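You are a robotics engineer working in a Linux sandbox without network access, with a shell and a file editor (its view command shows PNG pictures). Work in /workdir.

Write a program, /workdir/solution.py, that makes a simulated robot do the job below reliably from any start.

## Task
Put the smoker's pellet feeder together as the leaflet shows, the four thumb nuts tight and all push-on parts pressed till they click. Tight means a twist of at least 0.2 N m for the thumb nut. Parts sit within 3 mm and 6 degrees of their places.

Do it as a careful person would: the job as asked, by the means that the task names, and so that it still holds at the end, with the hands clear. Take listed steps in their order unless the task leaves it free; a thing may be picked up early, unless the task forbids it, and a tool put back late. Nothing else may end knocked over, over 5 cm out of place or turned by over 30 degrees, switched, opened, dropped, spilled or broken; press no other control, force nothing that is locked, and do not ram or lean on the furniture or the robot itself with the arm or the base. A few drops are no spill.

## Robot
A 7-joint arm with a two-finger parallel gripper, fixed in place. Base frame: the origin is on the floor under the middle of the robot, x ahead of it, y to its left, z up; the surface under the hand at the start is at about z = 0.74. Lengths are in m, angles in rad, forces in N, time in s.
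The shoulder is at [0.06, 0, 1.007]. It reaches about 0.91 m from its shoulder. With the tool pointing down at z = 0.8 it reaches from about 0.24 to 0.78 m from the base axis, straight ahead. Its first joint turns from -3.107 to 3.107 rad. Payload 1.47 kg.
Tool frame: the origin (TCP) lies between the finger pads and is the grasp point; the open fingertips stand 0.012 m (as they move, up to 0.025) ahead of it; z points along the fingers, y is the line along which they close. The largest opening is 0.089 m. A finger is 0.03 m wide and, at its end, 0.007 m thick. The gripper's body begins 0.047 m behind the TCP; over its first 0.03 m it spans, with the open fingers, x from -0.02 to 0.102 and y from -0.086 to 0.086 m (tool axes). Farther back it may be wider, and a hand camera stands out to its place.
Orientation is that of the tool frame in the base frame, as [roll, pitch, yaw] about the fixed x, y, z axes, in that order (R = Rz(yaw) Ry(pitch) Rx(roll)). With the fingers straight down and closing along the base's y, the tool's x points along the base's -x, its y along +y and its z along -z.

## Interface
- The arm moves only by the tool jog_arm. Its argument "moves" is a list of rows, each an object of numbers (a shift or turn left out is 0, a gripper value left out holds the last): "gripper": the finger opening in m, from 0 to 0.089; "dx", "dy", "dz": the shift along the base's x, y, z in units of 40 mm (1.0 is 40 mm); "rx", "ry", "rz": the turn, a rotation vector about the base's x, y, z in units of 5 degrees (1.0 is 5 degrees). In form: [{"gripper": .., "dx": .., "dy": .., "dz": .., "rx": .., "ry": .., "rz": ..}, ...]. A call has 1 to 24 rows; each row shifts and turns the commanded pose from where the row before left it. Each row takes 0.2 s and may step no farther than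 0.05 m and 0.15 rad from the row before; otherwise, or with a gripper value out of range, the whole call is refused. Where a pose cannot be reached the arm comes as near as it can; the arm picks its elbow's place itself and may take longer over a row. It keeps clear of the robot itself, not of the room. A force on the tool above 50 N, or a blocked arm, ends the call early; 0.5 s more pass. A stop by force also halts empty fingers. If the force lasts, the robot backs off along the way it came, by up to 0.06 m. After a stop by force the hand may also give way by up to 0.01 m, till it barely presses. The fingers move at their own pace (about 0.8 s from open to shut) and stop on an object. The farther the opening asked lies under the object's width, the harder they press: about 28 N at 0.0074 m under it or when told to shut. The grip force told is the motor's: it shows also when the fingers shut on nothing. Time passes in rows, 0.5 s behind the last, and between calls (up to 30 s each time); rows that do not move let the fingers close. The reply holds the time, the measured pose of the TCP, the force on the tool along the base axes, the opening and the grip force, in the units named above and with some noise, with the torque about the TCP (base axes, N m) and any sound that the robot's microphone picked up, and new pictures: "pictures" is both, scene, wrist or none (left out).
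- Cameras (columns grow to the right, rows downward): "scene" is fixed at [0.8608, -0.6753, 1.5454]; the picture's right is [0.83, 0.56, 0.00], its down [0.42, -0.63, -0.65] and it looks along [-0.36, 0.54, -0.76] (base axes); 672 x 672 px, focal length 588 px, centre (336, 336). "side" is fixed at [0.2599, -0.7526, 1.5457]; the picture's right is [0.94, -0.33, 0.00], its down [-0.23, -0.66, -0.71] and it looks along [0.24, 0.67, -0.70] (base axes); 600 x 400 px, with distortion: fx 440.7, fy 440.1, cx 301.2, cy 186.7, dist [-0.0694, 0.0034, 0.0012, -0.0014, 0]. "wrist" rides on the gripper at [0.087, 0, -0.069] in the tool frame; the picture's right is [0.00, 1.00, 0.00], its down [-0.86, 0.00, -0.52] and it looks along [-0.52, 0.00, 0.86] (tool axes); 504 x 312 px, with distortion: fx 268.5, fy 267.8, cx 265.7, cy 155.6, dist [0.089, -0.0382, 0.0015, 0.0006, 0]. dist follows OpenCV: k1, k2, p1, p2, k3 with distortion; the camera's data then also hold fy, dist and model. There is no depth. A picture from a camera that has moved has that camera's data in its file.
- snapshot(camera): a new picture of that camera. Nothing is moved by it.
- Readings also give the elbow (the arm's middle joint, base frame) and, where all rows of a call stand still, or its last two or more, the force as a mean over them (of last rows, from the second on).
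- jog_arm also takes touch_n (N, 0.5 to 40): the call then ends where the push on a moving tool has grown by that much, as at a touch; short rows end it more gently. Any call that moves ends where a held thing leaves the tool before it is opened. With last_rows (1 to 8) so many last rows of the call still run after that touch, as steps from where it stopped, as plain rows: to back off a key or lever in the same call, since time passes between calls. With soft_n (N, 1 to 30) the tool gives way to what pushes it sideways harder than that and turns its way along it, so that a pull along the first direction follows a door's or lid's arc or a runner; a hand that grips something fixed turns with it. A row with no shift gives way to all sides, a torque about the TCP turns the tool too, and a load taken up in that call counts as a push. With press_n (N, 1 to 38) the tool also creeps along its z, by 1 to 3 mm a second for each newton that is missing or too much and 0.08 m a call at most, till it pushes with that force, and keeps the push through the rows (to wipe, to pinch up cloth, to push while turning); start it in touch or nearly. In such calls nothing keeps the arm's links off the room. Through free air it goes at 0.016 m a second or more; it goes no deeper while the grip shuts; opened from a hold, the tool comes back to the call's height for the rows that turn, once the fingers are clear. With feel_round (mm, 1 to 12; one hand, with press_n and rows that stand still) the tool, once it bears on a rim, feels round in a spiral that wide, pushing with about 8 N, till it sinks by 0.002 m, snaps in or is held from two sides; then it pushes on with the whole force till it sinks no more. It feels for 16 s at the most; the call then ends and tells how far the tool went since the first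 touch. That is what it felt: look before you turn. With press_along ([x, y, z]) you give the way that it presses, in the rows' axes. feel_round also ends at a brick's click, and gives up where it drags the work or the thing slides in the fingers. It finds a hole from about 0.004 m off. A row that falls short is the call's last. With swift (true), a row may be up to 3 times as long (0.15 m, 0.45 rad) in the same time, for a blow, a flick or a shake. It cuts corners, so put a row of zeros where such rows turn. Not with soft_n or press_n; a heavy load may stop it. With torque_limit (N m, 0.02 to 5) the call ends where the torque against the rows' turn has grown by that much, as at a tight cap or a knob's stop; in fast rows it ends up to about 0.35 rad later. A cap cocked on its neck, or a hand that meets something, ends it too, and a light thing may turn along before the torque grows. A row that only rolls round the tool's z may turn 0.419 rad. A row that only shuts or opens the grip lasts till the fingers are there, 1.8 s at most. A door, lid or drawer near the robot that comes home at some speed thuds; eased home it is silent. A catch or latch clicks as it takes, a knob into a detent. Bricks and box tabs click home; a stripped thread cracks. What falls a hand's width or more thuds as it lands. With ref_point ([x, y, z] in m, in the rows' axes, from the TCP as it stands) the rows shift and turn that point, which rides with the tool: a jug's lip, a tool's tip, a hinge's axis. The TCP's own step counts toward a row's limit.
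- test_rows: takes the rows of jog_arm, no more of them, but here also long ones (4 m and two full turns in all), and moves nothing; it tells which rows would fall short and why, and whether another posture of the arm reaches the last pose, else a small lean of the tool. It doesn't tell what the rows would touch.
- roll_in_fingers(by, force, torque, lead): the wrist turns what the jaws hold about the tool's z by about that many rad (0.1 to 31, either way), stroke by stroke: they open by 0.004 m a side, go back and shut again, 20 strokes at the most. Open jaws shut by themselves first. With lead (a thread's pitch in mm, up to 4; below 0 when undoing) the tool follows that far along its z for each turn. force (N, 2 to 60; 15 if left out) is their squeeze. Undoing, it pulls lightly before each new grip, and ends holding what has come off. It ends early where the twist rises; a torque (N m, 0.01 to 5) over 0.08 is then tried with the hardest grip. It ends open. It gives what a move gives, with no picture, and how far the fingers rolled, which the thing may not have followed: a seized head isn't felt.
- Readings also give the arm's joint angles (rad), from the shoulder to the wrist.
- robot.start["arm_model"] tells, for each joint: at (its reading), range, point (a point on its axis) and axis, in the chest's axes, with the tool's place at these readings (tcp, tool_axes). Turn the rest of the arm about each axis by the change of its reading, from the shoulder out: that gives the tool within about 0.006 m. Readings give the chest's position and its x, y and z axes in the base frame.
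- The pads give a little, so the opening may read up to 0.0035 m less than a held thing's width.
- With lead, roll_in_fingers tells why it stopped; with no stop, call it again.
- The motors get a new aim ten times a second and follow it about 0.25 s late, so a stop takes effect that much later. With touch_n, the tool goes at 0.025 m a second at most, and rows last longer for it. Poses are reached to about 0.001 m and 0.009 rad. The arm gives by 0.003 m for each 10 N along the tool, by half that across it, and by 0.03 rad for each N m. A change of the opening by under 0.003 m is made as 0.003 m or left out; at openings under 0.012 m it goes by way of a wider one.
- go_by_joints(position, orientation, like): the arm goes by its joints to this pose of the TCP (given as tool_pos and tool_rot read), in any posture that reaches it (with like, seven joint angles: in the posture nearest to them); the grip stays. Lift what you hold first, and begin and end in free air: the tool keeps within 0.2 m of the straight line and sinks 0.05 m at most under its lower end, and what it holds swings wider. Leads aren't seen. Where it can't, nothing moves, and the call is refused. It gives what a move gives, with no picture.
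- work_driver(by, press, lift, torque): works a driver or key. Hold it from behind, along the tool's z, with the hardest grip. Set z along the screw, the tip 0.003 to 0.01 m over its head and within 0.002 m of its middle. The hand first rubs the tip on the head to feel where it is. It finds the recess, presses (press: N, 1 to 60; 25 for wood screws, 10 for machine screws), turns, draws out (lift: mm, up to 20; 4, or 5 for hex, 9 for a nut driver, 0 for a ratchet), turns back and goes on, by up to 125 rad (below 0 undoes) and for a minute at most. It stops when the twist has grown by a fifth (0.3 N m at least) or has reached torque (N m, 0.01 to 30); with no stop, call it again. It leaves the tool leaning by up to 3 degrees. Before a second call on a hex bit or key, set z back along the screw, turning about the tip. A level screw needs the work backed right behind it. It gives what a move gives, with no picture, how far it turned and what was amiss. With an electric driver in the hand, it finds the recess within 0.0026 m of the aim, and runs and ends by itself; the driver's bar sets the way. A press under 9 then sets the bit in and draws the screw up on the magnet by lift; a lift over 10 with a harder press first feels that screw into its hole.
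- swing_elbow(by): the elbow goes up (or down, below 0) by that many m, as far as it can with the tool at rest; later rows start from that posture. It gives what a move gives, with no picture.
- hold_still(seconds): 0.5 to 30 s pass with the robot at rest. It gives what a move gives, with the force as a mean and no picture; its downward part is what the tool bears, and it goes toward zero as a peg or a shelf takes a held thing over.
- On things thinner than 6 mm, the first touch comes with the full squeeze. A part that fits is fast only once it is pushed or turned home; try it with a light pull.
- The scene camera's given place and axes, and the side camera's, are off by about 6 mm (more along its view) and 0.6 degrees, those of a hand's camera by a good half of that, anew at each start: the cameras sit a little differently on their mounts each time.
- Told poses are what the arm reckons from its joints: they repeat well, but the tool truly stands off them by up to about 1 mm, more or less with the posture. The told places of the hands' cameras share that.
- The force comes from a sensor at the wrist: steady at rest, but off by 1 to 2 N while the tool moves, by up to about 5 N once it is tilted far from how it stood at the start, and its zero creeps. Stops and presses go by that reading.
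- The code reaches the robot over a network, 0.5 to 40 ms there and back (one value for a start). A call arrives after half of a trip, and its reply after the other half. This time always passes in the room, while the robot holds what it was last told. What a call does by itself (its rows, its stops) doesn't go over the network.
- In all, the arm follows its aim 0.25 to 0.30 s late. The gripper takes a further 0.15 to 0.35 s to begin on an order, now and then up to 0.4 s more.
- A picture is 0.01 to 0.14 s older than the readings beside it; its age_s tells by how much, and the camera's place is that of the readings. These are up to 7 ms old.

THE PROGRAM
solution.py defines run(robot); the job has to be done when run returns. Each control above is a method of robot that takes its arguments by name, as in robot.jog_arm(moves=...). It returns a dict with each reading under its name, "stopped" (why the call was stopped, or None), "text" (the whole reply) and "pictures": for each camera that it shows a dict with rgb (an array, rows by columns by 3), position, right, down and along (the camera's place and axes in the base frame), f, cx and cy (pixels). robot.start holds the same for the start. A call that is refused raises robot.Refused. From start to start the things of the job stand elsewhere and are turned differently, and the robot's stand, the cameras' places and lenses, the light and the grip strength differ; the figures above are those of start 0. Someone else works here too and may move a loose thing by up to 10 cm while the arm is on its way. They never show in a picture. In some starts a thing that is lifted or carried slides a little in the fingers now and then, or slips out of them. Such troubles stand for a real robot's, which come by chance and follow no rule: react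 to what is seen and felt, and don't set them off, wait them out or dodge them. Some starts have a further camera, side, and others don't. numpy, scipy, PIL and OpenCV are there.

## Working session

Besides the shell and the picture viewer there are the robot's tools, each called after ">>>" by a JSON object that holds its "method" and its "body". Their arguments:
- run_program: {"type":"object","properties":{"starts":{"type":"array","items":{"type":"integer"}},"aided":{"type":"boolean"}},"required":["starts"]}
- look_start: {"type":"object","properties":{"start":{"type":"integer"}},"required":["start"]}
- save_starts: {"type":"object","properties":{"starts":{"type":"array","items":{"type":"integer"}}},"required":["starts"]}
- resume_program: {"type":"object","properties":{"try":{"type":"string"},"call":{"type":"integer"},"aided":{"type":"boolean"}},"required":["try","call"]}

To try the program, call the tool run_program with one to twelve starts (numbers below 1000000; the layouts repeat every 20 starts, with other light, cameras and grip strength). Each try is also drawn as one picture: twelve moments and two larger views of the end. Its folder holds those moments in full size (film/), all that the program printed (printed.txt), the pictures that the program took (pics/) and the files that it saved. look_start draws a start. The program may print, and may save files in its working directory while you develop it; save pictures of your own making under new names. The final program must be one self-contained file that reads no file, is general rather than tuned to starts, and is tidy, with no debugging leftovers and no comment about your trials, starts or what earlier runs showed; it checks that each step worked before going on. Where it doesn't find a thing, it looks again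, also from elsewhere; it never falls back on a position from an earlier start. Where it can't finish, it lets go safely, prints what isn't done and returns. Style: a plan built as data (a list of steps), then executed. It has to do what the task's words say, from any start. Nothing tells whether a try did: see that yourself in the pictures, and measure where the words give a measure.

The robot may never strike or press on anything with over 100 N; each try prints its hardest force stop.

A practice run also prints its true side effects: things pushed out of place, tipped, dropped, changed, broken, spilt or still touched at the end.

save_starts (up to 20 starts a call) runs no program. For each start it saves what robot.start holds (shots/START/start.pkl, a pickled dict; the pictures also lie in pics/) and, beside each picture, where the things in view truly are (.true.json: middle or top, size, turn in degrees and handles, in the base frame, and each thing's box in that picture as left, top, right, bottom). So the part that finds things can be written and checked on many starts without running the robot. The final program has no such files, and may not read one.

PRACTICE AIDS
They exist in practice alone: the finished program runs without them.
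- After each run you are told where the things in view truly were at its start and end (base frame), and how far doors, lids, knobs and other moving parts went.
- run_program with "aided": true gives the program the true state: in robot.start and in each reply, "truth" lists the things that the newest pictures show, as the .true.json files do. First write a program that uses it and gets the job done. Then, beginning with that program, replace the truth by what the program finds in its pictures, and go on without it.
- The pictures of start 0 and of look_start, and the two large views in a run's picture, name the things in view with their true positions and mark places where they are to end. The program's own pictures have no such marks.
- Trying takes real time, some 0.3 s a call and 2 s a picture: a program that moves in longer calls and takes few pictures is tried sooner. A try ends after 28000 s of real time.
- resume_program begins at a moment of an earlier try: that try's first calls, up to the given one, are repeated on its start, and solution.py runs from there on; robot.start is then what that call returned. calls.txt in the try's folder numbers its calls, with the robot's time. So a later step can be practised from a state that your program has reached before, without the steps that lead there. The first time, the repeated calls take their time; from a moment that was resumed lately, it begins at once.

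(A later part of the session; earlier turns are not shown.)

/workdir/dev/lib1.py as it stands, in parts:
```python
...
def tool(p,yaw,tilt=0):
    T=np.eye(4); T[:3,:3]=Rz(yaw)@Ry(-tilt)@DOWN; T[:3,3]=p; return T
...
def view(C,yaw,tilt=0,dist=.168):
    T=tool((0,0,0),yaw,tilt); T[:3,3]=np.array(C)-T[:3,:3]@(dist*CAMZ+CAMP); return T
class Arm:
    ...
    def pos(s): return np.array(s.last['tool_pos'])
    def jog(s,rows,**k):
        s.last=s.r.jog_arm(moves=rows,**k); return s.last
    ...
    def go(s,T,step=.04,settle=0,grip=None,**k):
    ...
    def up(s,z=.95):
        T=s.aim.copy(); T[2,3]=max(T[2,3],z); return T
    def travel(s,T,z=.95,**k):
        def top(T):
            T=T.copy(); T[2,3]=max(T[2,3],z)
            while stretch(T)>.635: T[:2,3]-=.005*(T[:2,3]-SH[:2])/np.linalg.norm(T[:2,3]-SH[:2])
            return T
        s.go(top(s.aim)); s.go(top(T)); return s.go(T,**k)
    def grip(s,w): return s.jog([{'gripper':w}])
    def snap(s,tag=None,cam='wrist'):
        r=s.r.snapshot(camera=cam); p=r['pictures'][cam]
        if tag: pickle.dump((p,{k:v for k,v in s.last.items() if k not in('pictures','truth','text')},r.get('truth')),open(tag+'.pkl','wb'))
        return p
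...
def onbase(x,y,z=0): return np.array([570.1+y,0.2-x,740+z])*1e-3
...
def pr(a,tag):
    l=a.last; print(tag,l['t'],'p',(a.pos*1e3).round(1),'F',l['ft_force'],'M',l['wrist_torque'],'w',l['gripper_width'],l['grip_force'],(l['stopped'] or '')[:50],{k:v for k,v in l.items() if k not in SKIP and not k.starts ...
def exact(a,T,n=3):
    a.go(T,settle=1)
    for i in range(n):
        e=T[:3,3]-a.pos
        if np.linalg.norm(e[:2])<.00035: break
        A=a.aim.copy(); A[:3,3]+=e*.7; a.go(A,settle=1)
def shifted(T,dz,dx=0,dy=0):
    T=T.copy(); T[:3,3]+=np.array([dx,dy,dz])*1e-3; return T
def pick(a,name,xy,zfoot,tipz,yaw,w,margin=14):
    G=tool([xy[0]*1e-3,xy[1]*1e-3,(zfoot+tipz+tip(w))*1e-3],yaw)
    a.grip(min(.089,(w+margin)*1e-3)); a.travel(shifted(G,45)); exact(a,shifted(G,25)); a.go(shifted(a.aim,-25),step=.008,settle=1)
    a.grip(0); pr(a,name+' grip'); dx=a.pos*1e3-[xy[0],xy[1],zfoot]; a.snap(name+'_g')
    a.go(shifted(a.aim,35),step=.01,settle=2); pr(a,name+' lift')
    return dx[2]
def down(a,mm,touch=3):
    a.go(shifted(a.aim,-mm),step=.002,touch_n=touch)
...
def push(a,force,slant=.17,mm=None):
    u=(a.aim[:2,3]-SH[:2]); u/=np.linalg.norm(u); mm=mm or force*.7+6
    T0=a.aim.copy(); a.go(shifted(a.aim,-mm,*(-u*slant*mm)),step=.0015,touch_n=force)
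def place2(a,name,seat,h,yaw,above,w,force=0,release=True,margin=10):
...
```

```bash
cd /workdir; cut -c1-260 runs/012_start0/printed.txt
```

```text
probe180 816.7 p [ 512.3 -128.1  795.1] F [-0.1, -0.1, 0.5] M [0.02, -0.02, 0.01] w 0.0327 0.1  
probe160 822.7 p [ 512.7 -127.9  810.7] F [-0.4, 0.3, 0.9] M [0.0, -0.03, 0.01] w 0.0327 0.0 stopped in row 15: the force on the tool changed b 
probe145 828.1 p [ 511.5 -127.5  813.7] F [-0.5, 0.2, 1.0] M [0.01, -0.02, 0.02] w 0.0327 0.1 stopped in row 14: the force on the tool changed b 
probe135 833.3 p [ 512.2 -127.9  813.4] F [-0.5, 0.3, 0.7] M [-0.01, -0.01, 0.0] w 0.0327 0.1 stopped in row 13: the force on the tool changed b 
probe200 840.3 p [ 512.1 -127.8  810.4] F [-0.4, 0.4, 0.9] M [-0.03, -0.02, 0.0] w 0.0327 0.1 stopped in row 15: the force on the tool changed b 
probe215 845.7 p [ 512.5 -128.   813.7] F [-0.7, 0.4, 0.8] M [-0.06, -0.07, 0.0] w 0.0327 0.2 stopped in row 14: the force on the tool changed b 
probe225 851.0 p [ 512.  -128.1  813.7] F [-0.5, 0.8, 0.8] M [-0.08, -0.04, 0.01] w 0.0327 0.0 stopped in row 14: the force on the tool changed b 
t: 859.2
tool_pos: [0.5115, -0.1275, 0.835]
tool_rot: [-3.14, 0.0, -2.613]
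ft_force: [-0.1, -0.3, 0.6]
wrist_torque: [0.06, -0.02, 0.0]
gripper_width: 0.0327
grip_force: 0.0
joint angles: [0.014, 0.195, -0.291, 2.224, 0.082, 0.73, 2.278]
elbow: [0.167, -0.014, 1.2851]
joints allow a turn about the tool's z of: [0.873, -5.411]
chest position: [0.0, 0.0, 1.007]
chest axes: [[1.0, 0.0, 0.0], [0.0, 1.0, 0.0], [0.0, 0.0, 1.0]]
0 every row is in reach
-10 every row is in reach
-20 every row is in reach
-30 every row is in reach
nut grip 872.0 p [ 432.2 -414.8  806. ] F [0.0, 0.0, 0.6] M [-0.01, -0.02, 0.0] w 0.0261 27.6  
nut lift 873.9 p [ 432.2 -414.5  840.7] F [0.4, 0.4, -0.1] M [-0.05, 0.05, -0.01] w 0.0261 27.8  
nut4 seat tcp [ 512.1 -127.8  806. ]
 above 885.5 p [ 513.  -128.   825.7] F [-0.1, 0.1, 0.1] M [-0.01, -0.01, 0.0] w 0.0261 27.8  
 touch 887.4 p [ 512.6 -128.   818.7] F [-0.4, -0.1, 0.3] M [-0.01, 0.06, 0.0] w 0.0261 27.7 stopped in row 6: the force on the tool changed by 
 strokes0 897.8 p [ 512.9 -127.5  818.9] F [0.1, 0.5, 0.4] M [-0.03, 0.05, 0.01] w 0.0261 27.9  
 strokes1 908.4 p [ 512.1 -127.7  819.2] F [-1.1, 1.7, 0.9] M [-0.12, -0.08, 0.02] w 0.0248 28.2  
 strokes2 912.6 p [ 512.2 -128.9  820.7] F [-0.4, -0.3, 1.3] M [0.04, 0.0, 0.01] w 0.0 22.8 stopped in row 8: the held thing left the tool; th 
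t: 912.6
tool_pos: [0.5122, -0.1289, 0.8207]
tool_rot: [-3.138, 0.002, 3.072]
ft_force: [-0.4, -0.3, 1.3]
wrist_torque: [0.04, 0.0, 0.01]
gripper_width: 0.0
grip_force: 22.8
joint angles: [0.04, 0.234, -0.319, 2.225, 0.108, 0.695, 2.857]
elbow: [0.1769, -0.012, 1.2812]
joints allow a turn about the tool's z of: [0.175, -6.109]
chest position: [0.0, 0.0, 1.007]
chest axes: [[1.0, 0.0, 0.0], [0.0, 1.0, 0.0], [0.0, 0.0, 1.0]]
stopped in row 8: the held thing left the tool; the commanded pose is now the measured one
 tight 914.8 p [ 512.5 -128.7  820.7] F [0.0, -0.1, 0.2] M [0.03, -0.01, -0.01] w 0.0 22.6  
[-3.138, 0.0, 2.928]
 tight 917.0 p [ 512.5 -128.8  820.8] F [0.2, 0.1, 0.0] M [0.0, 0.03, 0.0] w 0.0 22.3  
[-3.14, 0.0, 2.791]
 tight 919.2 p [ 512.9 -129.7  821. ] F [0.2, 0.3, 0.5] M [-0.04, 0.02, 0.0] w 0.0 22.7  
[-3.136, 0.0, 2.649]
 open 920.6 p [ 512.4 -128.9  821. ] F [0.5, 0.5, 0.2] M [-0.06, 0.07, -0.01] w 0.036 0.0  
clip grip 944.8 p [ 373.6 -220.7  767.7] F [0.3, 0.1, 0.7] M [0.0, 0.06, -0.01] w 0.0221 28.2  
clip lift 946.7 p [ 374.  -220.4  803.1] F [0.2, 0.1, 0.2] M [-0.01, 0.03, -0.01] w 0.0221 28.6  
clip seat tcp [570.1 -80.3 831.4]
 above 956.6 p [570.6 -79.8 851.5] F [0.3, 0.0, 0.4] M [0.0, 0.04, -0.01] w 0.0221 27.7  
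 touch 959.4 p [570.2 -81.  834.8] F [0.1, -1.2, -0.2] M [0.02, 0.03, -0.01] w 0.0221 28.0 stopped in row 11: the force on the tool changed b 
 touch8 960.9 p [570.2 -80.9 832.9] F [-0.9, -0.5, 0.7] M [-0.07, 0.01, -0.01] w 0.0221 28.1 stopped in row 5: the force on the tool changed by 
 push 963.7 p [570.2 -80.9 832.9] F [-2.1, -1.0, 3.1] M [-0.05, 0.12, -0.01] w 0.0221 28.0 stopped in row 11: the force on the tool changed b 
 open 965.3 p [570.2 -80.9 832.9] F [0.4, 0.0, 0.1] M [0.01, 0.05, -0.01] w 0.032 0.1  
fan grip 981.7 p [ 541.4 -252.8  775.2] F [0.4, 0.2, -0.3] M [-0.02, 0.05, -0.01] w 0.0139 28.5  
fan lift 983.5 p [ 541.3 -252.3  810. ] F [0.4, 0.4, 0.7] M [-0.05, 0.05, -0.01] w 0.0139 27.2  
fan seat tcp [ 570.1 -127.8  895.2]
 above 991.7 p [ 569.9 -128.1  919.2] F [0.1, 0.0, 0.2] M [0.01, 0.02, -0.01] w 0.0139 27.7  
 touch 994.9 p [ 570.1 -128.2  898. ] F [0.1, -0.1, 0.6] M [-0.04, -0.02, -0.01] w 0.0139 28.3 stopped in row 13: the force on the tool changed b 
 touch8 996.4 p [ 570.4 -128.2  898. ] F [0.2, -0.3, 0.7] M [0.05, 0.04, -0.01] w 0.0139 27.7 stopped in row 5: the force on the tool changed by 
 push 999.9 p [ 570.4 -128.4  895.4] F [2.6, -1.6, 0.6] M [-0.09, -0.08, 0.0] w 0.0139 28.0 stopped in row 14: the force on the tool changed b {'heard': 'snap'}
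 open 1001.0 p [ 569.3 -127.6  895.5] F [0.6, 0.7, 0.6] M [-0.06, 0.08, 0.0] w 0.0241 0.0  
stretch 0.615262876956393
cowl grip 1016.5 p [ 747.  -384.2  768. ] F [0.4, -0.1, 0.7] M [0.06, 0.08, -0.01] w 0.0541 26.9  
cowl lift 1018.3 p [ 746.9 -384.3  803.8] F [0.3, -0.2, -0.1] M [0.05, 0.04, -0.01] w 0.0541 27.9  
cowl seat tcp [ 566.2 -125.5  885. ]
 above 1026.8 p [ 566.4 -125.6  920.1] F [0.3, -0.3, 0.0] M [0.06, 0.05, 0.0] w 0.0541 27.9  
 touch 1031.3 p [ 566.2 -126.   886.3] F [0.0, -0.1, 0.9] M [0.03, 0.04, 0.0] w 0.0541 27.8 stopped in row 19: the force on the tool changed b 
 touch8 1032.7 p [ 566.4 -126.1  886.3] F [-0.1, 0.0, 1.2] M [0.03, 0.08, -0.01] w 0.0541 27.8 stopped in row 4: the force on the tool changed by 
 push 1035.7 p [ 566.1 -126.2  884.8] F [-2.3, 0.3, -0.3] M [-0.03, -0.27, -0.01] w 0.0541 27.4 stopped in row 12: the force on the tool changed b {'heard': 'snap'}
 open 1037.1 p [ 566.4 -125.9  885.5] F [0.4, 0.0, 0.3] M [0.03, 0.07, -0.02] w 0.0663 0.0  
throat grip 1050.3 p [567.9 419.  798.9] F [0.3, -0.1, 0.6] M [0.01, 0.04, 0.0] w 0.0561 27.8  
throat lift 1052.1 p [567.8 418.8 834. ] F [0.5, -0.1, -0.4] M [0.02, 0.07, -0.01] w 0.0561 27.2  
throat seat tcp [570.1 -13.8 896.4]
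 above 1061.9 p [570.4 -13.1 916.4] F [0.3, 0.0, -0.1] M [0.01, 0.04, -0.01] w 0.0561 27.7  
 touch 1065.3 p [570.5 -14.4 894.6] F [1.7, -0.9, -0.7] M [-0.05, 0.06, -0.01] w 0.0561 27.5 stopped in row 13: the force on the tool changed b 
 touch8 1067.0 p [570.6 -14.1 893.9] F [0.7, -1.0, 1.2] M [0.0, 0.05, -0.01] w 0.0561 27.4 stopped in row 5: the force on the tool changed by 
 push 1070.4 p [571.2 -14.5 891.8] F [1.6, -1.7, 1.2] M [-0.18, -0.04, -0.02] w 0.0561 27.2 stopped in row 14: the force on the tool changed b 
 open 1071.6 p [569.5 -14.1 891.4] F [0.6, 0.5, 0.4] M [-0.07, 0.08, -0.01] w 0.0677 0.2  
guard grip 1086.8 p [589.  279.9 785.2] F [0.1, 0.1, 0.9] M [-0.03, 0.02, -0.01] w 0.0129 28.0  
guard lift 1088.6 p [588.9 280.3 819.6] F [0.5, 0.3, 0.4] M [-0.03, 0.07, -0.01] w 0.0129 27.6  
guard seat tcp [570.1 -13.8 918.7]
 above 1097.5 p [570.3 -14.3 949. ] F [0.2, 0.3, 0.2] M [-0.04, 0.02, -0.01] w 0.0129 28.1  
 touch 1102.0 p [570.5 -13.5 916.1] F [0.5, 0.1, 0.6] M [-0.03, 0.04, 0.0] w 0.0129 27.8 stopped in row 18: the force on the tool changed b 
 touch8 1103.4 p [570.9 -13.5 916. ] F [-0.1, 0.2, 0.5] M [-0.02, 0.01, -0.01] w 0.0129 27.5 stopped in row 4: the force on the tool changed by 
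 push 1107.2 p [571.5 -14.1 908.8] F [-2.4, -0.2, 24.1] M [0.02, 0.09, 0.0] w 0.0129 28.0  
 open 1108.8 p [572.1 -14.3 908.9] F [0.2, 0.4, 0.3] M [-0.05, 0.03, -0.01] w 0.0228 0.0  
SHORT [572.1 -14.3 958.9] [ -5.2   0.3 -16.9] None []
```

View /workdir/runs/012_start0/film.png

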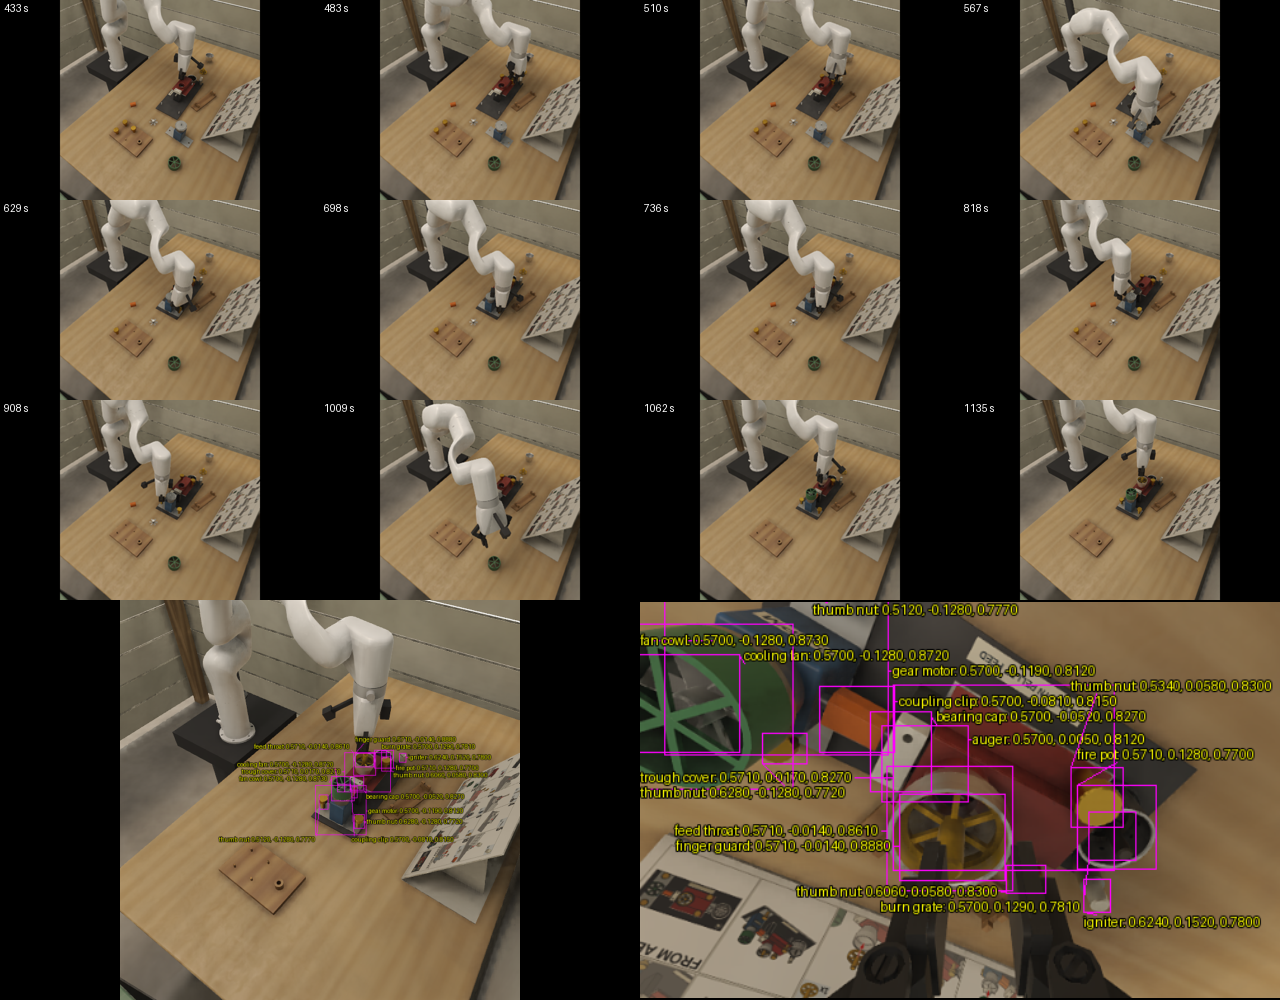

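```bash
cd /workdir; cp dev/lib1.py solution.py; cat >> solution.py <<'E'
def run(robot):
    a=Arm(robot); a.go(shifted(a.aim,60)); a.grip(.034)
    S=onbase(128,-58,12)
    a.travel(tool([S[0],S[1],.85],20))
    for yaw in (0,20,28,35,45,-18):
        a.go(tool([S[0],S[1],.822],yaw),settle=1); down(a,22); pr(a,'probe%d'%yaw); a.go(tool([S[0],S[1],.822],yaw))
    a.go(tool([S[0],S[1],.9],30))
    h=pick(a,'nut',(432,-414.5),752,29,180,26,12); place2(a,'nut4',S+[.0012,.001,0],h,22,20,26,0,False)
    a.jog([{}]*4,press_n=7,feel_round=3); pr(a,' feel'); print(a.last['text']); a.aim=a.T
    a.jog([{}]*2); pr(a,' rest')
    a.jog([{'dz':.1}]); pr(a,' up4')
    a.grip(.033); z=.8125; a.aim=a.T; a.go(tool([S[0],S[1],.830],22),step=.005); exact(a,tool([S[0],S[1],z],22)); a.grip(0); pr(a,'regrip')
    for k in range(30):
        a.jog([{'rz':-4,'dz':-.0014},{'rz':-4,'dz':-.0014},{},{'gripper':.032},{'rz':4},{'rz':4},{'gripper':0}]*3,torque_limit=.15); pr(a,' strokes%d'%k)
        if a.last['stopped']: print(a.last['text']); break
    a.aim=a.T; a.grip(.032); z=a.pos[2]; a.go(tool([S[0],S[1],z],22),settle=1); a.grip(0); pr(a,'regrip')
    for i in range(14):
        a.jog([{'rz':-.5},{},{}]); pr(a,' tight'); print(a.last['tool_rot'])
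    a.grip(.036); pr(a,' open'); a.aim=a.T; a.go(shifted(a.aim,70),step=.01,settle=2)
    h=pick(a,'clip',(374,-220.5),740,3,232.75,22); place2(a,'clip',onbase(80.5,0,63.7),h,270,20,22,15)
    a.grip(0); S=tool(onbase(80.5,0,83.7+25),270); exact(a,shifted(S,10)); down(a,14); pr(a,'top')
    for f in (15,20,25,30,35,40):
        push(a,f); pr(a,'push%d'%f)
    a.go(shifted(a.aim,40),settle=3); a.snap('clip_e')
E
```

```text
(no output)
```

>>> {"method": "resume_program", "body": {"try": "011_start0", "call": 363, "aided": true}}

```text
start 0: the program ran to its end; ended at 1285 s after 143 calls; force stops 5, the hardest at 73 N; side effects: none; picture: runs/013_start0/film.png
truly, at the start (base frame, m): fire pot middle [0.485, 0.23, 0.761], turned -118.0 degrees; burn grate middle [0.488, 0.314, 0.769], turned -87.0 degrees; auger middle [0.707, 0.037, 0.769], turned -105.0 degrees; trough cover middle [0.716, 0.232, 0.759], turned -97.0 degrees; feed throat middle [0.568, 0.418, 0.766], turned -64.0 degrees; finger guard middle [0.589, 0.28, 0.757], turned -79.0 degrees; gear motor middle [0.7, -0.241, 0.803], turned -94.0 degrees; igniter middle [0.559, -0.394, 0.779], turned -94.0 degrees; bearing cap middle [0.717, -0.141, 0.749], turned -103.0 degrees; coupling clip middle [0.374, -0.221, 0.75], turned -127.0 degrees; cooling fan middle [0.541, -0.253, 0.75], turned -89.0 degrees; fan cowl middle [0.75, -0.387, 0.756], turned -104.0 degrees; thumb nut middle [0.436, -0.355, 0.771], turned -94.0 degrees; thumb nut middle [0.432, -0.415, 0.771], turned -94.0 degrees; thumb nut middle [0.496, -0.359, 0.771], turned -94.0 degrees; thumb nut middle [0.492, -0.419, 0.771], turned -94.0 degrees
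truly, at the end (base frame, m): fire pot middle [0.572, 0.136, 0.77], turned -119.0 degrees; burn grate middle [0.571, 0.137, 0.781], turned -87.0 degrees; auger middle [0.57, 0.012, 0.812], turned -90.0 degrees; trough cover middle [0.571, 0.026, 0.827], turned -90.0 degrees; feed throat middle [0.568, 0.418, 0.766], turned -64.0 degrees; finger guard middle [0.589, 0.28, 0.757], turned -79.0 degrees; gear motor middle [0.57, -0.11, 0.812], turned -91.0 degrees; igniter middle [0.625, 0.16, 0.78], turned -130.0 degrees; bearing cap middle [0.57, -0.044, 0.827], turned -91.0 degrees; coupling clip middle [0.57, -0.077, 0.813], turned -88.0 degrees; cooling fan middle [0.541, -0.253, 0.75], turned -89.0 degrees; fan cowl middle [0.75, -0.387, 0.756], turned -104.0 degrees; thumb nut middle [0.628, -0.12, 0.772], turned -90.0 degrees; thumb nut middle [0.479, -0.128, 0.751], turned 92.0 degrees; thumb nut middle [0.607, 0.066, 0.83], turned 166.0 degrees; thumb nut middle [0.535, 0.067, 0.83], turned -140.0 degrees
 27.7  {'stops so far': '3, the hardest at 73 N'}
 touch 1251.3 p [572.  -77.3 856.3] F [0.2, 2.9, -1.0] M [0.02, 0.08, 0.02] w 0.0221 27.9 stopped in row 3: the force on the tool changed by {'stops so far': '3, the hardest at 73 N'}
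 touch8 1252.7 p [571.7 -77.4 853.5] F [1.5, 3.3, -1.4] M [-0.01, 0.09, 0.04] w 0.0221 27.6 stopped in row 4: the force on the tool changed by {'stops so far': '3, the hardest at 73 N'}
 push 1255.7 p [570.7 -77.4 839.9] F [2.3, 5.0, 4.4] M [-0.09, -0.01, 0.06] w 0.0221 28.0  {'stops so far': '3, the hardest at 73 N'}
 open 1257.8 p [570.8 -77.5 839.9] F [0.5, 0.1, 0.3] M [0.0, 0.07, -0.01] w 0.032 0.1  {'stops so far': '3, the hardest at 73 N'}
SHORT [570.8 -77.5 889.9] [-1.7 -2.1 -2.1] None []
SHORT [570.1 -80.3 858.7] [ 0.5  1.6 21.7] None []
SHORT [570.2 -79.8 865.2] [ 1.   0.7 15.4] stopped in row 2: the force on the tool passed its limit at 73 N (the readings are from after the stop); the commanded pose is now the measured one []
SHORT [570.5 -79.9 865.3] [ 1.   1.1 15. ] None []
SHORT [570.5 -79.8 865.2] [ 2.1  1.  15.2] stopped in row 2: the force on the tool passed its limit at 64 N (the readings are from after the stop); the commanded pose is now the measured one []
top 1266.3 p [572.7 -78.9 880.4] F [-1.5, 0.5, 3.7] M [0.03, 0.05, -0.04] w 0.0 22.3 stopped in row 3: the force on the tool changed by {'stops so far': '5, the hardest at 73 N'}
push15 1268.3 p [572.6 -78.7 880.3] F [-1.7, 0.8, 4.0] M [-0.03, 0.03, -0.03] w 0.0 21.5 stopped in row 8: the force on the tool changed by {'stops so far': '5, the hardest at 73 N'}
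push20 1270.8 p [572.3 -78.6 880.3] F [-1.8, 0.5, 3.6] M [-0.01, 0.08, -0.03] w 0.0 22.6 stopped in row 10: the force on the tool changed b {'stops so far': '5, the hardest at 73 N'}
push25 1273.5 p [572.1 -78.6 880.2] F [-2.3, 1.1, 4.1] M [-0.05, 0.11, -0.05] w 0.0 22.1 stopped in row 11: the force on the tool changed b {'stops so far': '5, the hardest at 73 N'}
push30 1276.6 p [572.2 -78.6 880.5] F [-1.4, 0.4, 4.0] M [0.02, 0.06, -0.02] w 0.0 22.1 stopped in row 13: the force on the tool changed b {'stops so far': '5, the hardest at 73 N'}
push35 1280.0 p [572.2 -78.5 880.4] F [-2.9, 1.0, 6.4] M [-0.06, 0.17, -0.05] w 0.0 22.5 stopped in row 14: the force on the tool changed b {'stops so far': '5, the hardest at 73 N'}
push40 1283.7 p [572.5 -78.3 880.2] F [-4.2, 0.3, 7.8] M [-0.1, 0.16, -0.07] w 0.0 22.1 stopped in row 16: the force on the tool changed b {'stops so far': '5, the hardest at 73 N'}
```

```bash
cd /workdir; cut -c1-260 runs/013_start0/printed.txt | grep -v -E "^(chest|elbow|joint|tool_|ft_|wrist_|grip|t:)"
```

```text
probe0 819.3 p [ 512.8 -127.   800.6] F [0.1, 0.1, 0.7] M [-0.01, 0.02, 0.0] w 0.0327 0.1  
probe20 824.5 p [ 513.4 -127.1  801.3] F [0.6, 0.1, 0.4] M [0.0, 0.08, 0.01] w 0.0327 0.0  
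probe28 829.6 p [ 513.1 -127.2  801.3] F [0.1, 0.2, 0.3] M [-0.03, 0.02, 0.0] w 0.0327 0.1  
probe35 834.3 p [ 513.  -126.9  806.6] F [-0.3, -0.2, 0.7] M [0.04, -0.02, 0.0] w 0.0327 0.1 stopped in row 12: the force on the tool changed b 
probe45 839.3 p [ 511.4 -129.3  813.1] F [-1.4, 1.2, 0.8] M [-0.13, -0.06, 0.0] w 0.0327 0.0 stopped in row 8: the force on the tool changed by 
SHORT [ 512.1 -127.8  822. ] [-0.2 -5.3  6. ] stopped in row 13: the force on the tool passed its limit at 50 N (the readings are from after the stop); the commanded pose is now the measured one []
probe-18 849.6 p [ 512.  -133.1  828.2] F [-1.3, 0.4, 1.0] M [-0.03, -0.02, 0.03] w 0.0337 0.1 stopped in row 3: the force on the tool changed by {'stops so far': '1, the hardest at 50 N'}
nut grip 873.6 p [ 431.9 -414.1  805.5] F [0.2, -0.3, 0.5] M [0.04, 0.02, 0.0] w 0.0261 27.9  {'stops so far': '1, the hardest at 50 N'}
nut lift 875.5 p [ 432.  -414.4  840.4] F [0.1, 0.1, -0.6] M [0.0, 0.01, -0.01] w 0.0261 28.1  {'stops so far': '1, the hardest at 50 N'}
nut4 seat tcp [ 513.3 -126.8  805.5]
 above 886.9 p [ 513.4 -127.8  825.6] F [0.6, 0.1, 0.1] M [0.0, 0.1, 0.0] w 0.0261 28.1  {'stops so far': '1, the hardest at 50 N'}
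 touch 889.2 p [ 513.1 -128.2  814. ] F [0.1, -0.8, -0.7] M [-0.02, 0.03, 0.0] w 0.0261 27.7 stopped in row 8: the force on the tool changed by {'stops so far': '1, the hardest at 50 N'}
 feel 907.0 p [ 513.9 -127.8  806.2] F [-2.2, -0.9, 7.2] M [-0.02, 0.15, -0.01] w 0.0257 27.8  {'the tool went since the first touch': [0.0003, 0.0006, 0.0001], 'stops so far': '1, the hardest at 50 N'}
mean force: [-0.8, -0.85, 6.43]
the tool went since the first touch: [0.0003, 0.0006, 0.0001]
stops so far: 1, the hardest at 50 N
 rest 908.0 p [ 514.1 -127.8  806.2] F [-2.0, -1.1, 6.8] M [0.01, 0.1, -0.01] w 0.0257 28.1  {'stops so far': '1, the hardest at 50 N'}
 up4 908.8 p [ 513.3 -126.7  806.6] F [0.2, -0.4, -0.2] M [0.07, 0.02, -0.01] w 0.0257 28.2  {'stops so far': '1, the hardest at 50 N'}
regrip 914.0 p [ 511.8 -127.8  812.3] F [0.0, 0.6, 0.2] M [-0.08, 0.0, 0.0] w 0.0 22.3  {'stops so far': '1, the hardest at 50 N'}
 strokes0 923.7 p [ 512.5 -127.9  811.6] F [0.1, 0.1, 0.1] M [-0.01, 0.02, -0.01] w 0.0 22.7  {'stops so far': '1, the hardest at 50 N'}
 strokes1 933.5 p [ 512.4 -127.9  811.2] F [0.3, 0.0, 0.3] M [0.02, 0.05, 0.0] w 0.0 22.4  {'stops so far': '1, the hardest at 50 N'}
 strokes2 943.1 p [ 512.2 -127.5  811.1] F [0.2, 0.2, 0.4] M [-0.01, 0.03, -0.01] w 0.0 23.4  {'stops so far': '1, the hardest at 50 N'}
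 strokes3 952.9 p [ 512.2 -128.1  810.5] F [0.1, -0.3, 0.4] M [0.05, 0.01, -0.01] w 0.0 22.2  {'stops so far': '1, the hardest at 50 N'}
 strokes4 962.5 p [ 512.3 -127.9  809.1] F [0.4, -0.4, 0.6] M [0.06, 0.05, -0.01] w 0.0 22.2  {'stops so far': '1, the hardest at 50 N'}
 strokes5 972.1 p [ 512.3 -127.5  808.8] F [-0.1, 0.3, 0.6] M [-0.03, -0.02, -0.01] w 0.0 22.3  {'stops so far': '1, the hardest at 50 N'}
 strokes6 981.7 p [ 512.3 -127.6  808.3] F [0.4, 0.0, 0.5] M [0.0, 0.05, -0.01] w 0.0 22.5  {'stops so far': '1, the hardest at 50 N'}
 strokes7 991.3 p [ 512.1 -127.7  807.8] F [0.1, 0.0, 0.3] M [0.02, 0.02, -0.01] w 0.0 22.8  {'stops so far': '1, the hardest at 50 N'}
 strokes8 1000.9 p [ 512.6 -128.2  807. ] F [0.1, 0.4, 0.6] M [-0.05, 0.01, -0.01] w 0.0 22.8  {'stops so far': '1, the hardest at 50 N'}
 strokes9 1010.5 p [ 511.8 -127.7  806.3] F [0.2, 0.4, 0.3] M [-0.04, 0.03, -0.01] w 0.0 22.8  {'stops so far': '1, the hardest at 50 N'}
 strokes10 1019.9 p [ 512.  -128.1  806.3] F [0.3, 0.3, 0.4] M [-0.02, 0.04, -0.01] w 0.0 23.3  {'stops so far': '1, the hardest at 50 N'}
 strokes11 1029.7 p [ 512.5 -127.3  805.5] F [0.4, 0.4, 0.5] M [-0.05, 0.05, -0.01] w 0.0 22.5  {'stops so far': '1, the hardest at 50 N'}
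 strokes12 1039.1 p [ 512.2 -127.3  804.5] F [0.2, 0.1, 0.3] M [0.0, 0.02, -0.01] w 0.0 22.6  {'stops so far': '1, the hardest at 50 N'}
 strokes13 1048.5 p [ 512.5 -128.2  804.1] F [0.3, 0.0, -0.1] M [0.0, 0.04, -0.01] w 0.0 22.5  {'stops so far': '1, the hardest at 50 N'}
 strokes14 1057.5 p [ 511.6 -127.6  803.5] F [0.2, 0.1, 0.6] M [-0.01, 0.02, 0.0] w 0.0 23.4  {'stops so far': '1, the hardest at 50 N'}
 strokes15 1066.5 p [ 512.3 -128.2  802.8] F [0.2, -0.2, 0.5] M [0.04, 0.02, -0.02] w 0.0 23.6  {'stops so far': '1, the hardest at 50 N'}
 strokes16 1076.1 p [ 512.4 -128.   802. ] F [0.3, -0.3, 0.4] M [0.06, 0.04, -0.01] w 0.0 23.3  {'stops so far': '1, the hardest at 50 N'}
 strokes17 1085.7 p [ 512.1 -127.7  801.3] F [-0.1, 0.1, 0.3] M [0.0, -0.01, -0.02] w 0.0 22.5  {'stops so far': '1, the hardest at 50 N'}
 strokes18 1095.1 p [ 512.5 -127.6  800.9] F [0.3, -0.2, 0.3] M [0.04, 0.05, -0.02] w 0.0 22.6  {'stops so far': '1, the hardest at 50 N'}
 strokes19 1104.1 p [ 511.8 -128.3  800.6] F [0.6, 0.0, 0.4] M [0.01, 0.09, -0.01] w 0.0 22.4  {'stops so far': '1, the hardest at 50 N'}
 strokes20 1113.5 p [ 512.1 -128.1  799.5] F [0.2, 0.0, 0.6] M [0.01, 0.04, -0.01] w 0.0 22.4  {'stops so far': '1, the hardest at 50 N'}
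 strokes21 1122.9 p [ 512.2 -128.   799.1] F [0.1, 0.5, 0.5] M [-0.07, 0.01, -0.01] w 0.0 23.1  {'stops so far': '1, the hardest at 50 N'}
 strokes22 1132.5 p [ 512.  -127.8  798.5] F [0.4, -0.3, 0.7] M [0.05, 0.06, -0.01] w 0.0 23.3  {'stops so far': '1, the hardest at 50 N'}
 strokes23 1141.8 p [ 512.1 -127.9  798.2] F [0.3, 0.5, 0.5] M [-0.06, 0.04, -0.01] w 0.0 22.7  {'stops so far': '1, the hardest at 50 N'}
 strokes24 1150.8 p [ 512.1 -128.3  797. ] F [0.3, -0.4, 0.6] M [0.06, 0.05, -0.01] w 0.0 22.1  {'stops so far': '1, the hardest at 50 N'}
 strokes25 1160.0 p [ 511.9 -128.3  797. ] F [0.4, 0.1, 0.1] M [-0.01, 0.05, -0.01] w 0.0 22.6  {'stops so far': '1, the hardest at 50 N'}
 strokes26 1169.3 p [ 512.1 -127.3  795.9] F [0.4, -0.1, 0.5] M [0.02, 0.05, 0.0] w 0.0 23.0  {'stops so far': '1, the hardest at 50 N'}
 strokes27 1178.5 p [ 512.2 -127.4  795.8] F [-0.1, -0.1, 0.1] M [0.02, -0.02, -0.01] w 0.0 22.6  {'stops so far': '1, the hardest at 50 N'}
 strokes28 1188.0 p [ 512.  -127.8  794.9] F [0.1, 0.1, 0.4] M [-0.01, 0.01, -0.01] w 0.0 22.9  {'stops so far': '1, the hardest at 50 N'}
 strokes29 1197.2 p [ 512.3 -128.   794.4] F [0.0, 0.2, 0.1] M [-0.03, 0.0, -0.01] w 0.0 22.4  {'stops so far': '1, the hardest at 50 N'}
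regrip 1200.8 p [ 512.3 -128.   794.4] F [0.0, 0.2, 0.1] M [-0.03, 0.0, -0.01] w 0.0 23.1  {'stops so far': '1, the hardest at 50 N'}
 tight 1202.0 p [ 512.4 -127.9  794.4] F [-0.1, 0.0, 0.1] M [0.01, -0.02, -0.01] w 0.0 23.2  {'stops so far': '1, the hardest at 50 N'}
[3.141, 0.002, -2.803]
 tight 1203.2 p [ 512.4 -128.   794.4] F [0.0, -0.1, 0.3] M [0.03, 0.0, -0.01] w 0.0 22.8  {'stops so far': '1, the hardest at 50 N'}
[-3.142, 0.002, -2.841]
 tight 1204.4 p [ 512.4 -128.   794.4] F [0.2, 0.1, 0.2] M [-0.01, 0.03, -0.01] w 0.0 22.4  {'stops so far': '1, the hardest at 50 N'}
[-3.141, 0.004, -2.883]
 tight 1205.6 p [ 512.5 -127.9  794.5] F [0.6, 0.3, 0.2] M [-0.04, 0.09, -0.01] w 0.0 22.5  {'stops so far': '1, the hardest at 50 N'}
[3.141, 0.004, -2.93]
 tight 1206.8 p [ 512.5 -127.9  794.5] F [0.0, -0.2, 0.4] M [0.03, 0.0, -0.01] w 0.0 23.3  {'stops so far': '1, the hardest at 50 N'}
[3.142, 0.003, -2.976]
 tight 1208.0 p [ 512.5 -127.9  794.5] F [-0.1, -0.1, -0.1] M [0.02, -0.01, -0.01] w 0.0 22.5  {'stops so far': '1, the hardest at 50 N'}
[-3.142, 0.004, -3.016]
 tight 1209.2 p [ 512.5 -128.   794.4] F [0.3, -0.4, 0.6] M [0.07, 0.04, -0.01] w 0.0 22.8  {'stops so far': '1, the hardest at 50 N'}
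[-3.141, 0.003, -3.057]
 tight 1210.4 p [ 511.8 -127.2  794.6] F [0.2, 0.0, 0.3] M [0.0, 0.03, -0.01] w 0.0 22.7  {'stops so far': '1, the hardest at 50 N'}
[-3.141, 0.003, -3.107]
 tight 1211.6 p [ 511.9 -127.2  794.6] F [0.7, -0.3, -0.2] M [0.05, 0.1, -0.01] w 0.0 23.1  {'stops so far': '1, the hardest at 50 N'}
[3.142, 0.003, 3.138]
 tight 1212.8 p [ 512.  -127.1  794.7] F [0.0, -0.1, -0.1] M [0.03, -0.01, -0.01] w 0.0 22.8  {'stops so far': '1, the hardest at 50 N'}
[3.14, 0.004, 3.093]
 tight 1214.0 p [ 512.  -127.1  794.7] F [-0.6, 0.0, 0.1] M [0.01, -0.09, 0.0] w 0.0 23.0  {'stops so far': '1, the hardest at 50 N'}
[3.14, 0.003, 3.046]
 tight 1215.2 p [ 512.3 -127.7  794.7] F [-0.3, -0.1, 0.2] M [0.01, -0.05, -0.01] w 0.0 22.6  {'stops so far': '1, the hardest at 50 N'}
[3.138, 0.002, 3.007]
 tight 1216.4 p [ 511.6 -128.2  794.9] F [0.4, 0.1, 0.3] M [-0.01, 0.07, -0.01] w 0.0 22.8  {'stops so far': '1, the hardest at 50 N'}
[3.138, 0.002, 2.96]
 tight 1217.6 p [ 511.5 -128.   793.8] F [0.3, 0.2, 0.3] M [-0.02, 0.05, -0.01] w 0.0 22.6  {'stops so far': '1, the hardest at 50 N'}
[3.136, 0.002, 2.917]
 open 1219.0 p [ 511.6 -128.   793.9] F [0.3, 0.3, 0.1] M [-0.04, 0.04, 0.0] w 0.036 0.1  {'stops so far': '1, the hardest at 50 N'}
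clip grip 1239.4 p [ 374.1 -219.9  767.8] F [0.4, -0.2, 0.1] M [0.04, 0.06, -0.01] w 0.0221 27.7  {'stops so far': '1, the hardest at 50 N'}
clip lift 1241.3 p [ 374.3 -220.6  803. ] F [0.1, 0.2, 0.5] M [-0.02, 0.01, -0.01] w 0.0221 28.0  {'stops so far': '1, the hardest at 50 N'}
clip seat tcp [570.1 -80.3 831.5]
SHORT [570.1 -80.3 876.5] [1.4 0.5 9.9] None []
SHORT [570.1 -80.3 851.5] [ 2.1  1.8 30.2] stopped in row 2: the force on the tool passed its limit at 50 N (the readings are from after the stop); the commanded pose is now the measured one []
SHORT [570.7 -79.8 860.6] [ 2.7  1.9 20.1] None []
SHORT [571.1 -79.6 860.3] [ 3.6  2.8 19.6] stopped in row 2: the force on the tool passed its limit at 73 N (the readings are from after the stop); the commanded pose is now the measured one []
 above 1250.1 p [572.2 -77.2 859.1] F [1.1, 4.6, 2.0] M [0.0, -0.05, 0.07] w 0.0221 27.7  {'stops so far': '3, the hardest at 73 N'}
 touch 1251.3 p [572.  -77.3 856.3] F [0.2, 2.9, -1.0] M [0.02, 0.08, 0.02] w 0.0221 27.9 stopped in row 3: the force on the tool changed by {'stops so far': '3, the hardest at 73 N'}
 touch8 1252.7 p [571.7 -77.4 853.5] F [1.5, 3.3, -1.4] M [-0.01, 0.09, 0.04] w 0.0221 27.6 stopped in row 4: the force on the tool changed by {'stops so far': '3, the hardest at 73 N'}
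 push 1255.7 p [570.7 -77.4 839.9] F [2.3, 5.0, 4.4] M [-0.09, -0.01, 0.06] w 0.0221 28.0  {'stops so far': '3, the hardest at 73 N'}
 open 1257.8 p [570.8 -77.5 839.9] F [0.5, 0.1, 0.3] M [0.0, 0.07, -0.01] w 0.032 0.1  {'stops so far': '3, the hardest at 73 N'}
SHORT [570.8 -77.5 889.9] [-1.7 -2.1 -2.1] None []
SHORT [570.1 -80.3 858.7] [ 0.5  1.6 21.7] None []
SHORT [570.2 -79.8 865.2] [ 1.   0.7 15.4] stopped in row 2: the force on the tool passed its limit at 73 N (the readings are from after the stop); the commanded pose is now the measured one []
SHORT [570.5 -79.9 865.3] [ 1.   1.1 15. ] None []
SHORT [570.5 -79.8 865.2] [ 2.1  1.  15.2] stopped in row 2: the force on the tool passed its limit at 64 N (the readings are from after the stop); the commanded pose is now the measured one []
top 1266.3 p [572.7 -78.9 880.4] F [-1.5, 0.5, 3.7] M [0.03, 0.05, -0.04] w 0.0 22.3 stopped in row 3: the force on the tool changed by {'stops so far': '5, the hardest at 73 N'}
push15 1268.3 p [572.6 -78.7 880.3] F [-1.7, 0.8, 4.0] M [-0.03, 0.03, -0.03] w 0.0 21.5 stopped in row 8: the force on the tool changed by {'stops so far': '5, the hardest at 73 N'}
push20 1270.8 p [572.3 -78.6 880.3] F [-1.8, 0.5, 3.6] M [-0.01, 0.08, -0.03] w 0.0 22.6 stopped in row 10: the force on the tool changed b {'stops so far': '5, the hardest at 73 N'}
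push25 1273.5 p [572.1 -78.6 880.2] F [-2.3, 1.1, 4.1] M [-0.05, 0.11, -0.05] w 0.0 22.1 stopped in row 11: the force on the tool changed b {'stops so far': '5, the hardest at 73 N'}
push30 1276.6 p [572.2 -78.6 880.5] F [-1.4, 0.4, 4.0] M [0.02, 0.06, -0.02] w 0.0 22.1 stopped in row 13: the force on the tool changed b {'stops so far': '5, the hardest at 73 N'}
push35 1280.0 p [572.2 -78.5 880.4] F [-2.9, 1.0, 6.4] M [-0.06, 0.17, -0.05] w 0.0 22.5 stopped in row 14: the force on the tool changed b {'stops so far': '5, the hardest at 73 N'}
push40 1283.7 p [572.5 -78.3 880.2] F [-4.2, 0.3, 7.8] M [-0.1, 0.16, -0.07] w 0.0 22.1 stopped in row 16: the force on the tool changed b {'stops so far': '5, the hardest at 73 N'}
```

```bash
cd /workdir; cp dev/lib1.py solution.py; cat >> solution.py <<'E'
def run(robot):
    import time,os
    print('cpus',os.cpu_count()); t0=time.time()
    a=Arm(robot)
    if a.pos[2]<1.02: a.go(a.up(1.02))
    i=0
    for x,y in ((.45,-.3),(.72,-.3),(.72,0),(.72,.3),(.45,.3),(.45,0)):
        a.go(view([x,y,.74],180,-31,.38),settle=2); a.snap('s%d'%i); i+=1
    for i,(yaw,tilt,y) in enumerate(((180,-25,0),(270,0,-.03),(180,0,0),(90,0,.03),(20,0,0))):
        a.go(view([.57,y,.79],yaw,tilt,.22),settle=3); a.snap('b%d'%i)
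    print('wall',time.time()-t0,time.time())
E
```

```text
(no output)
```

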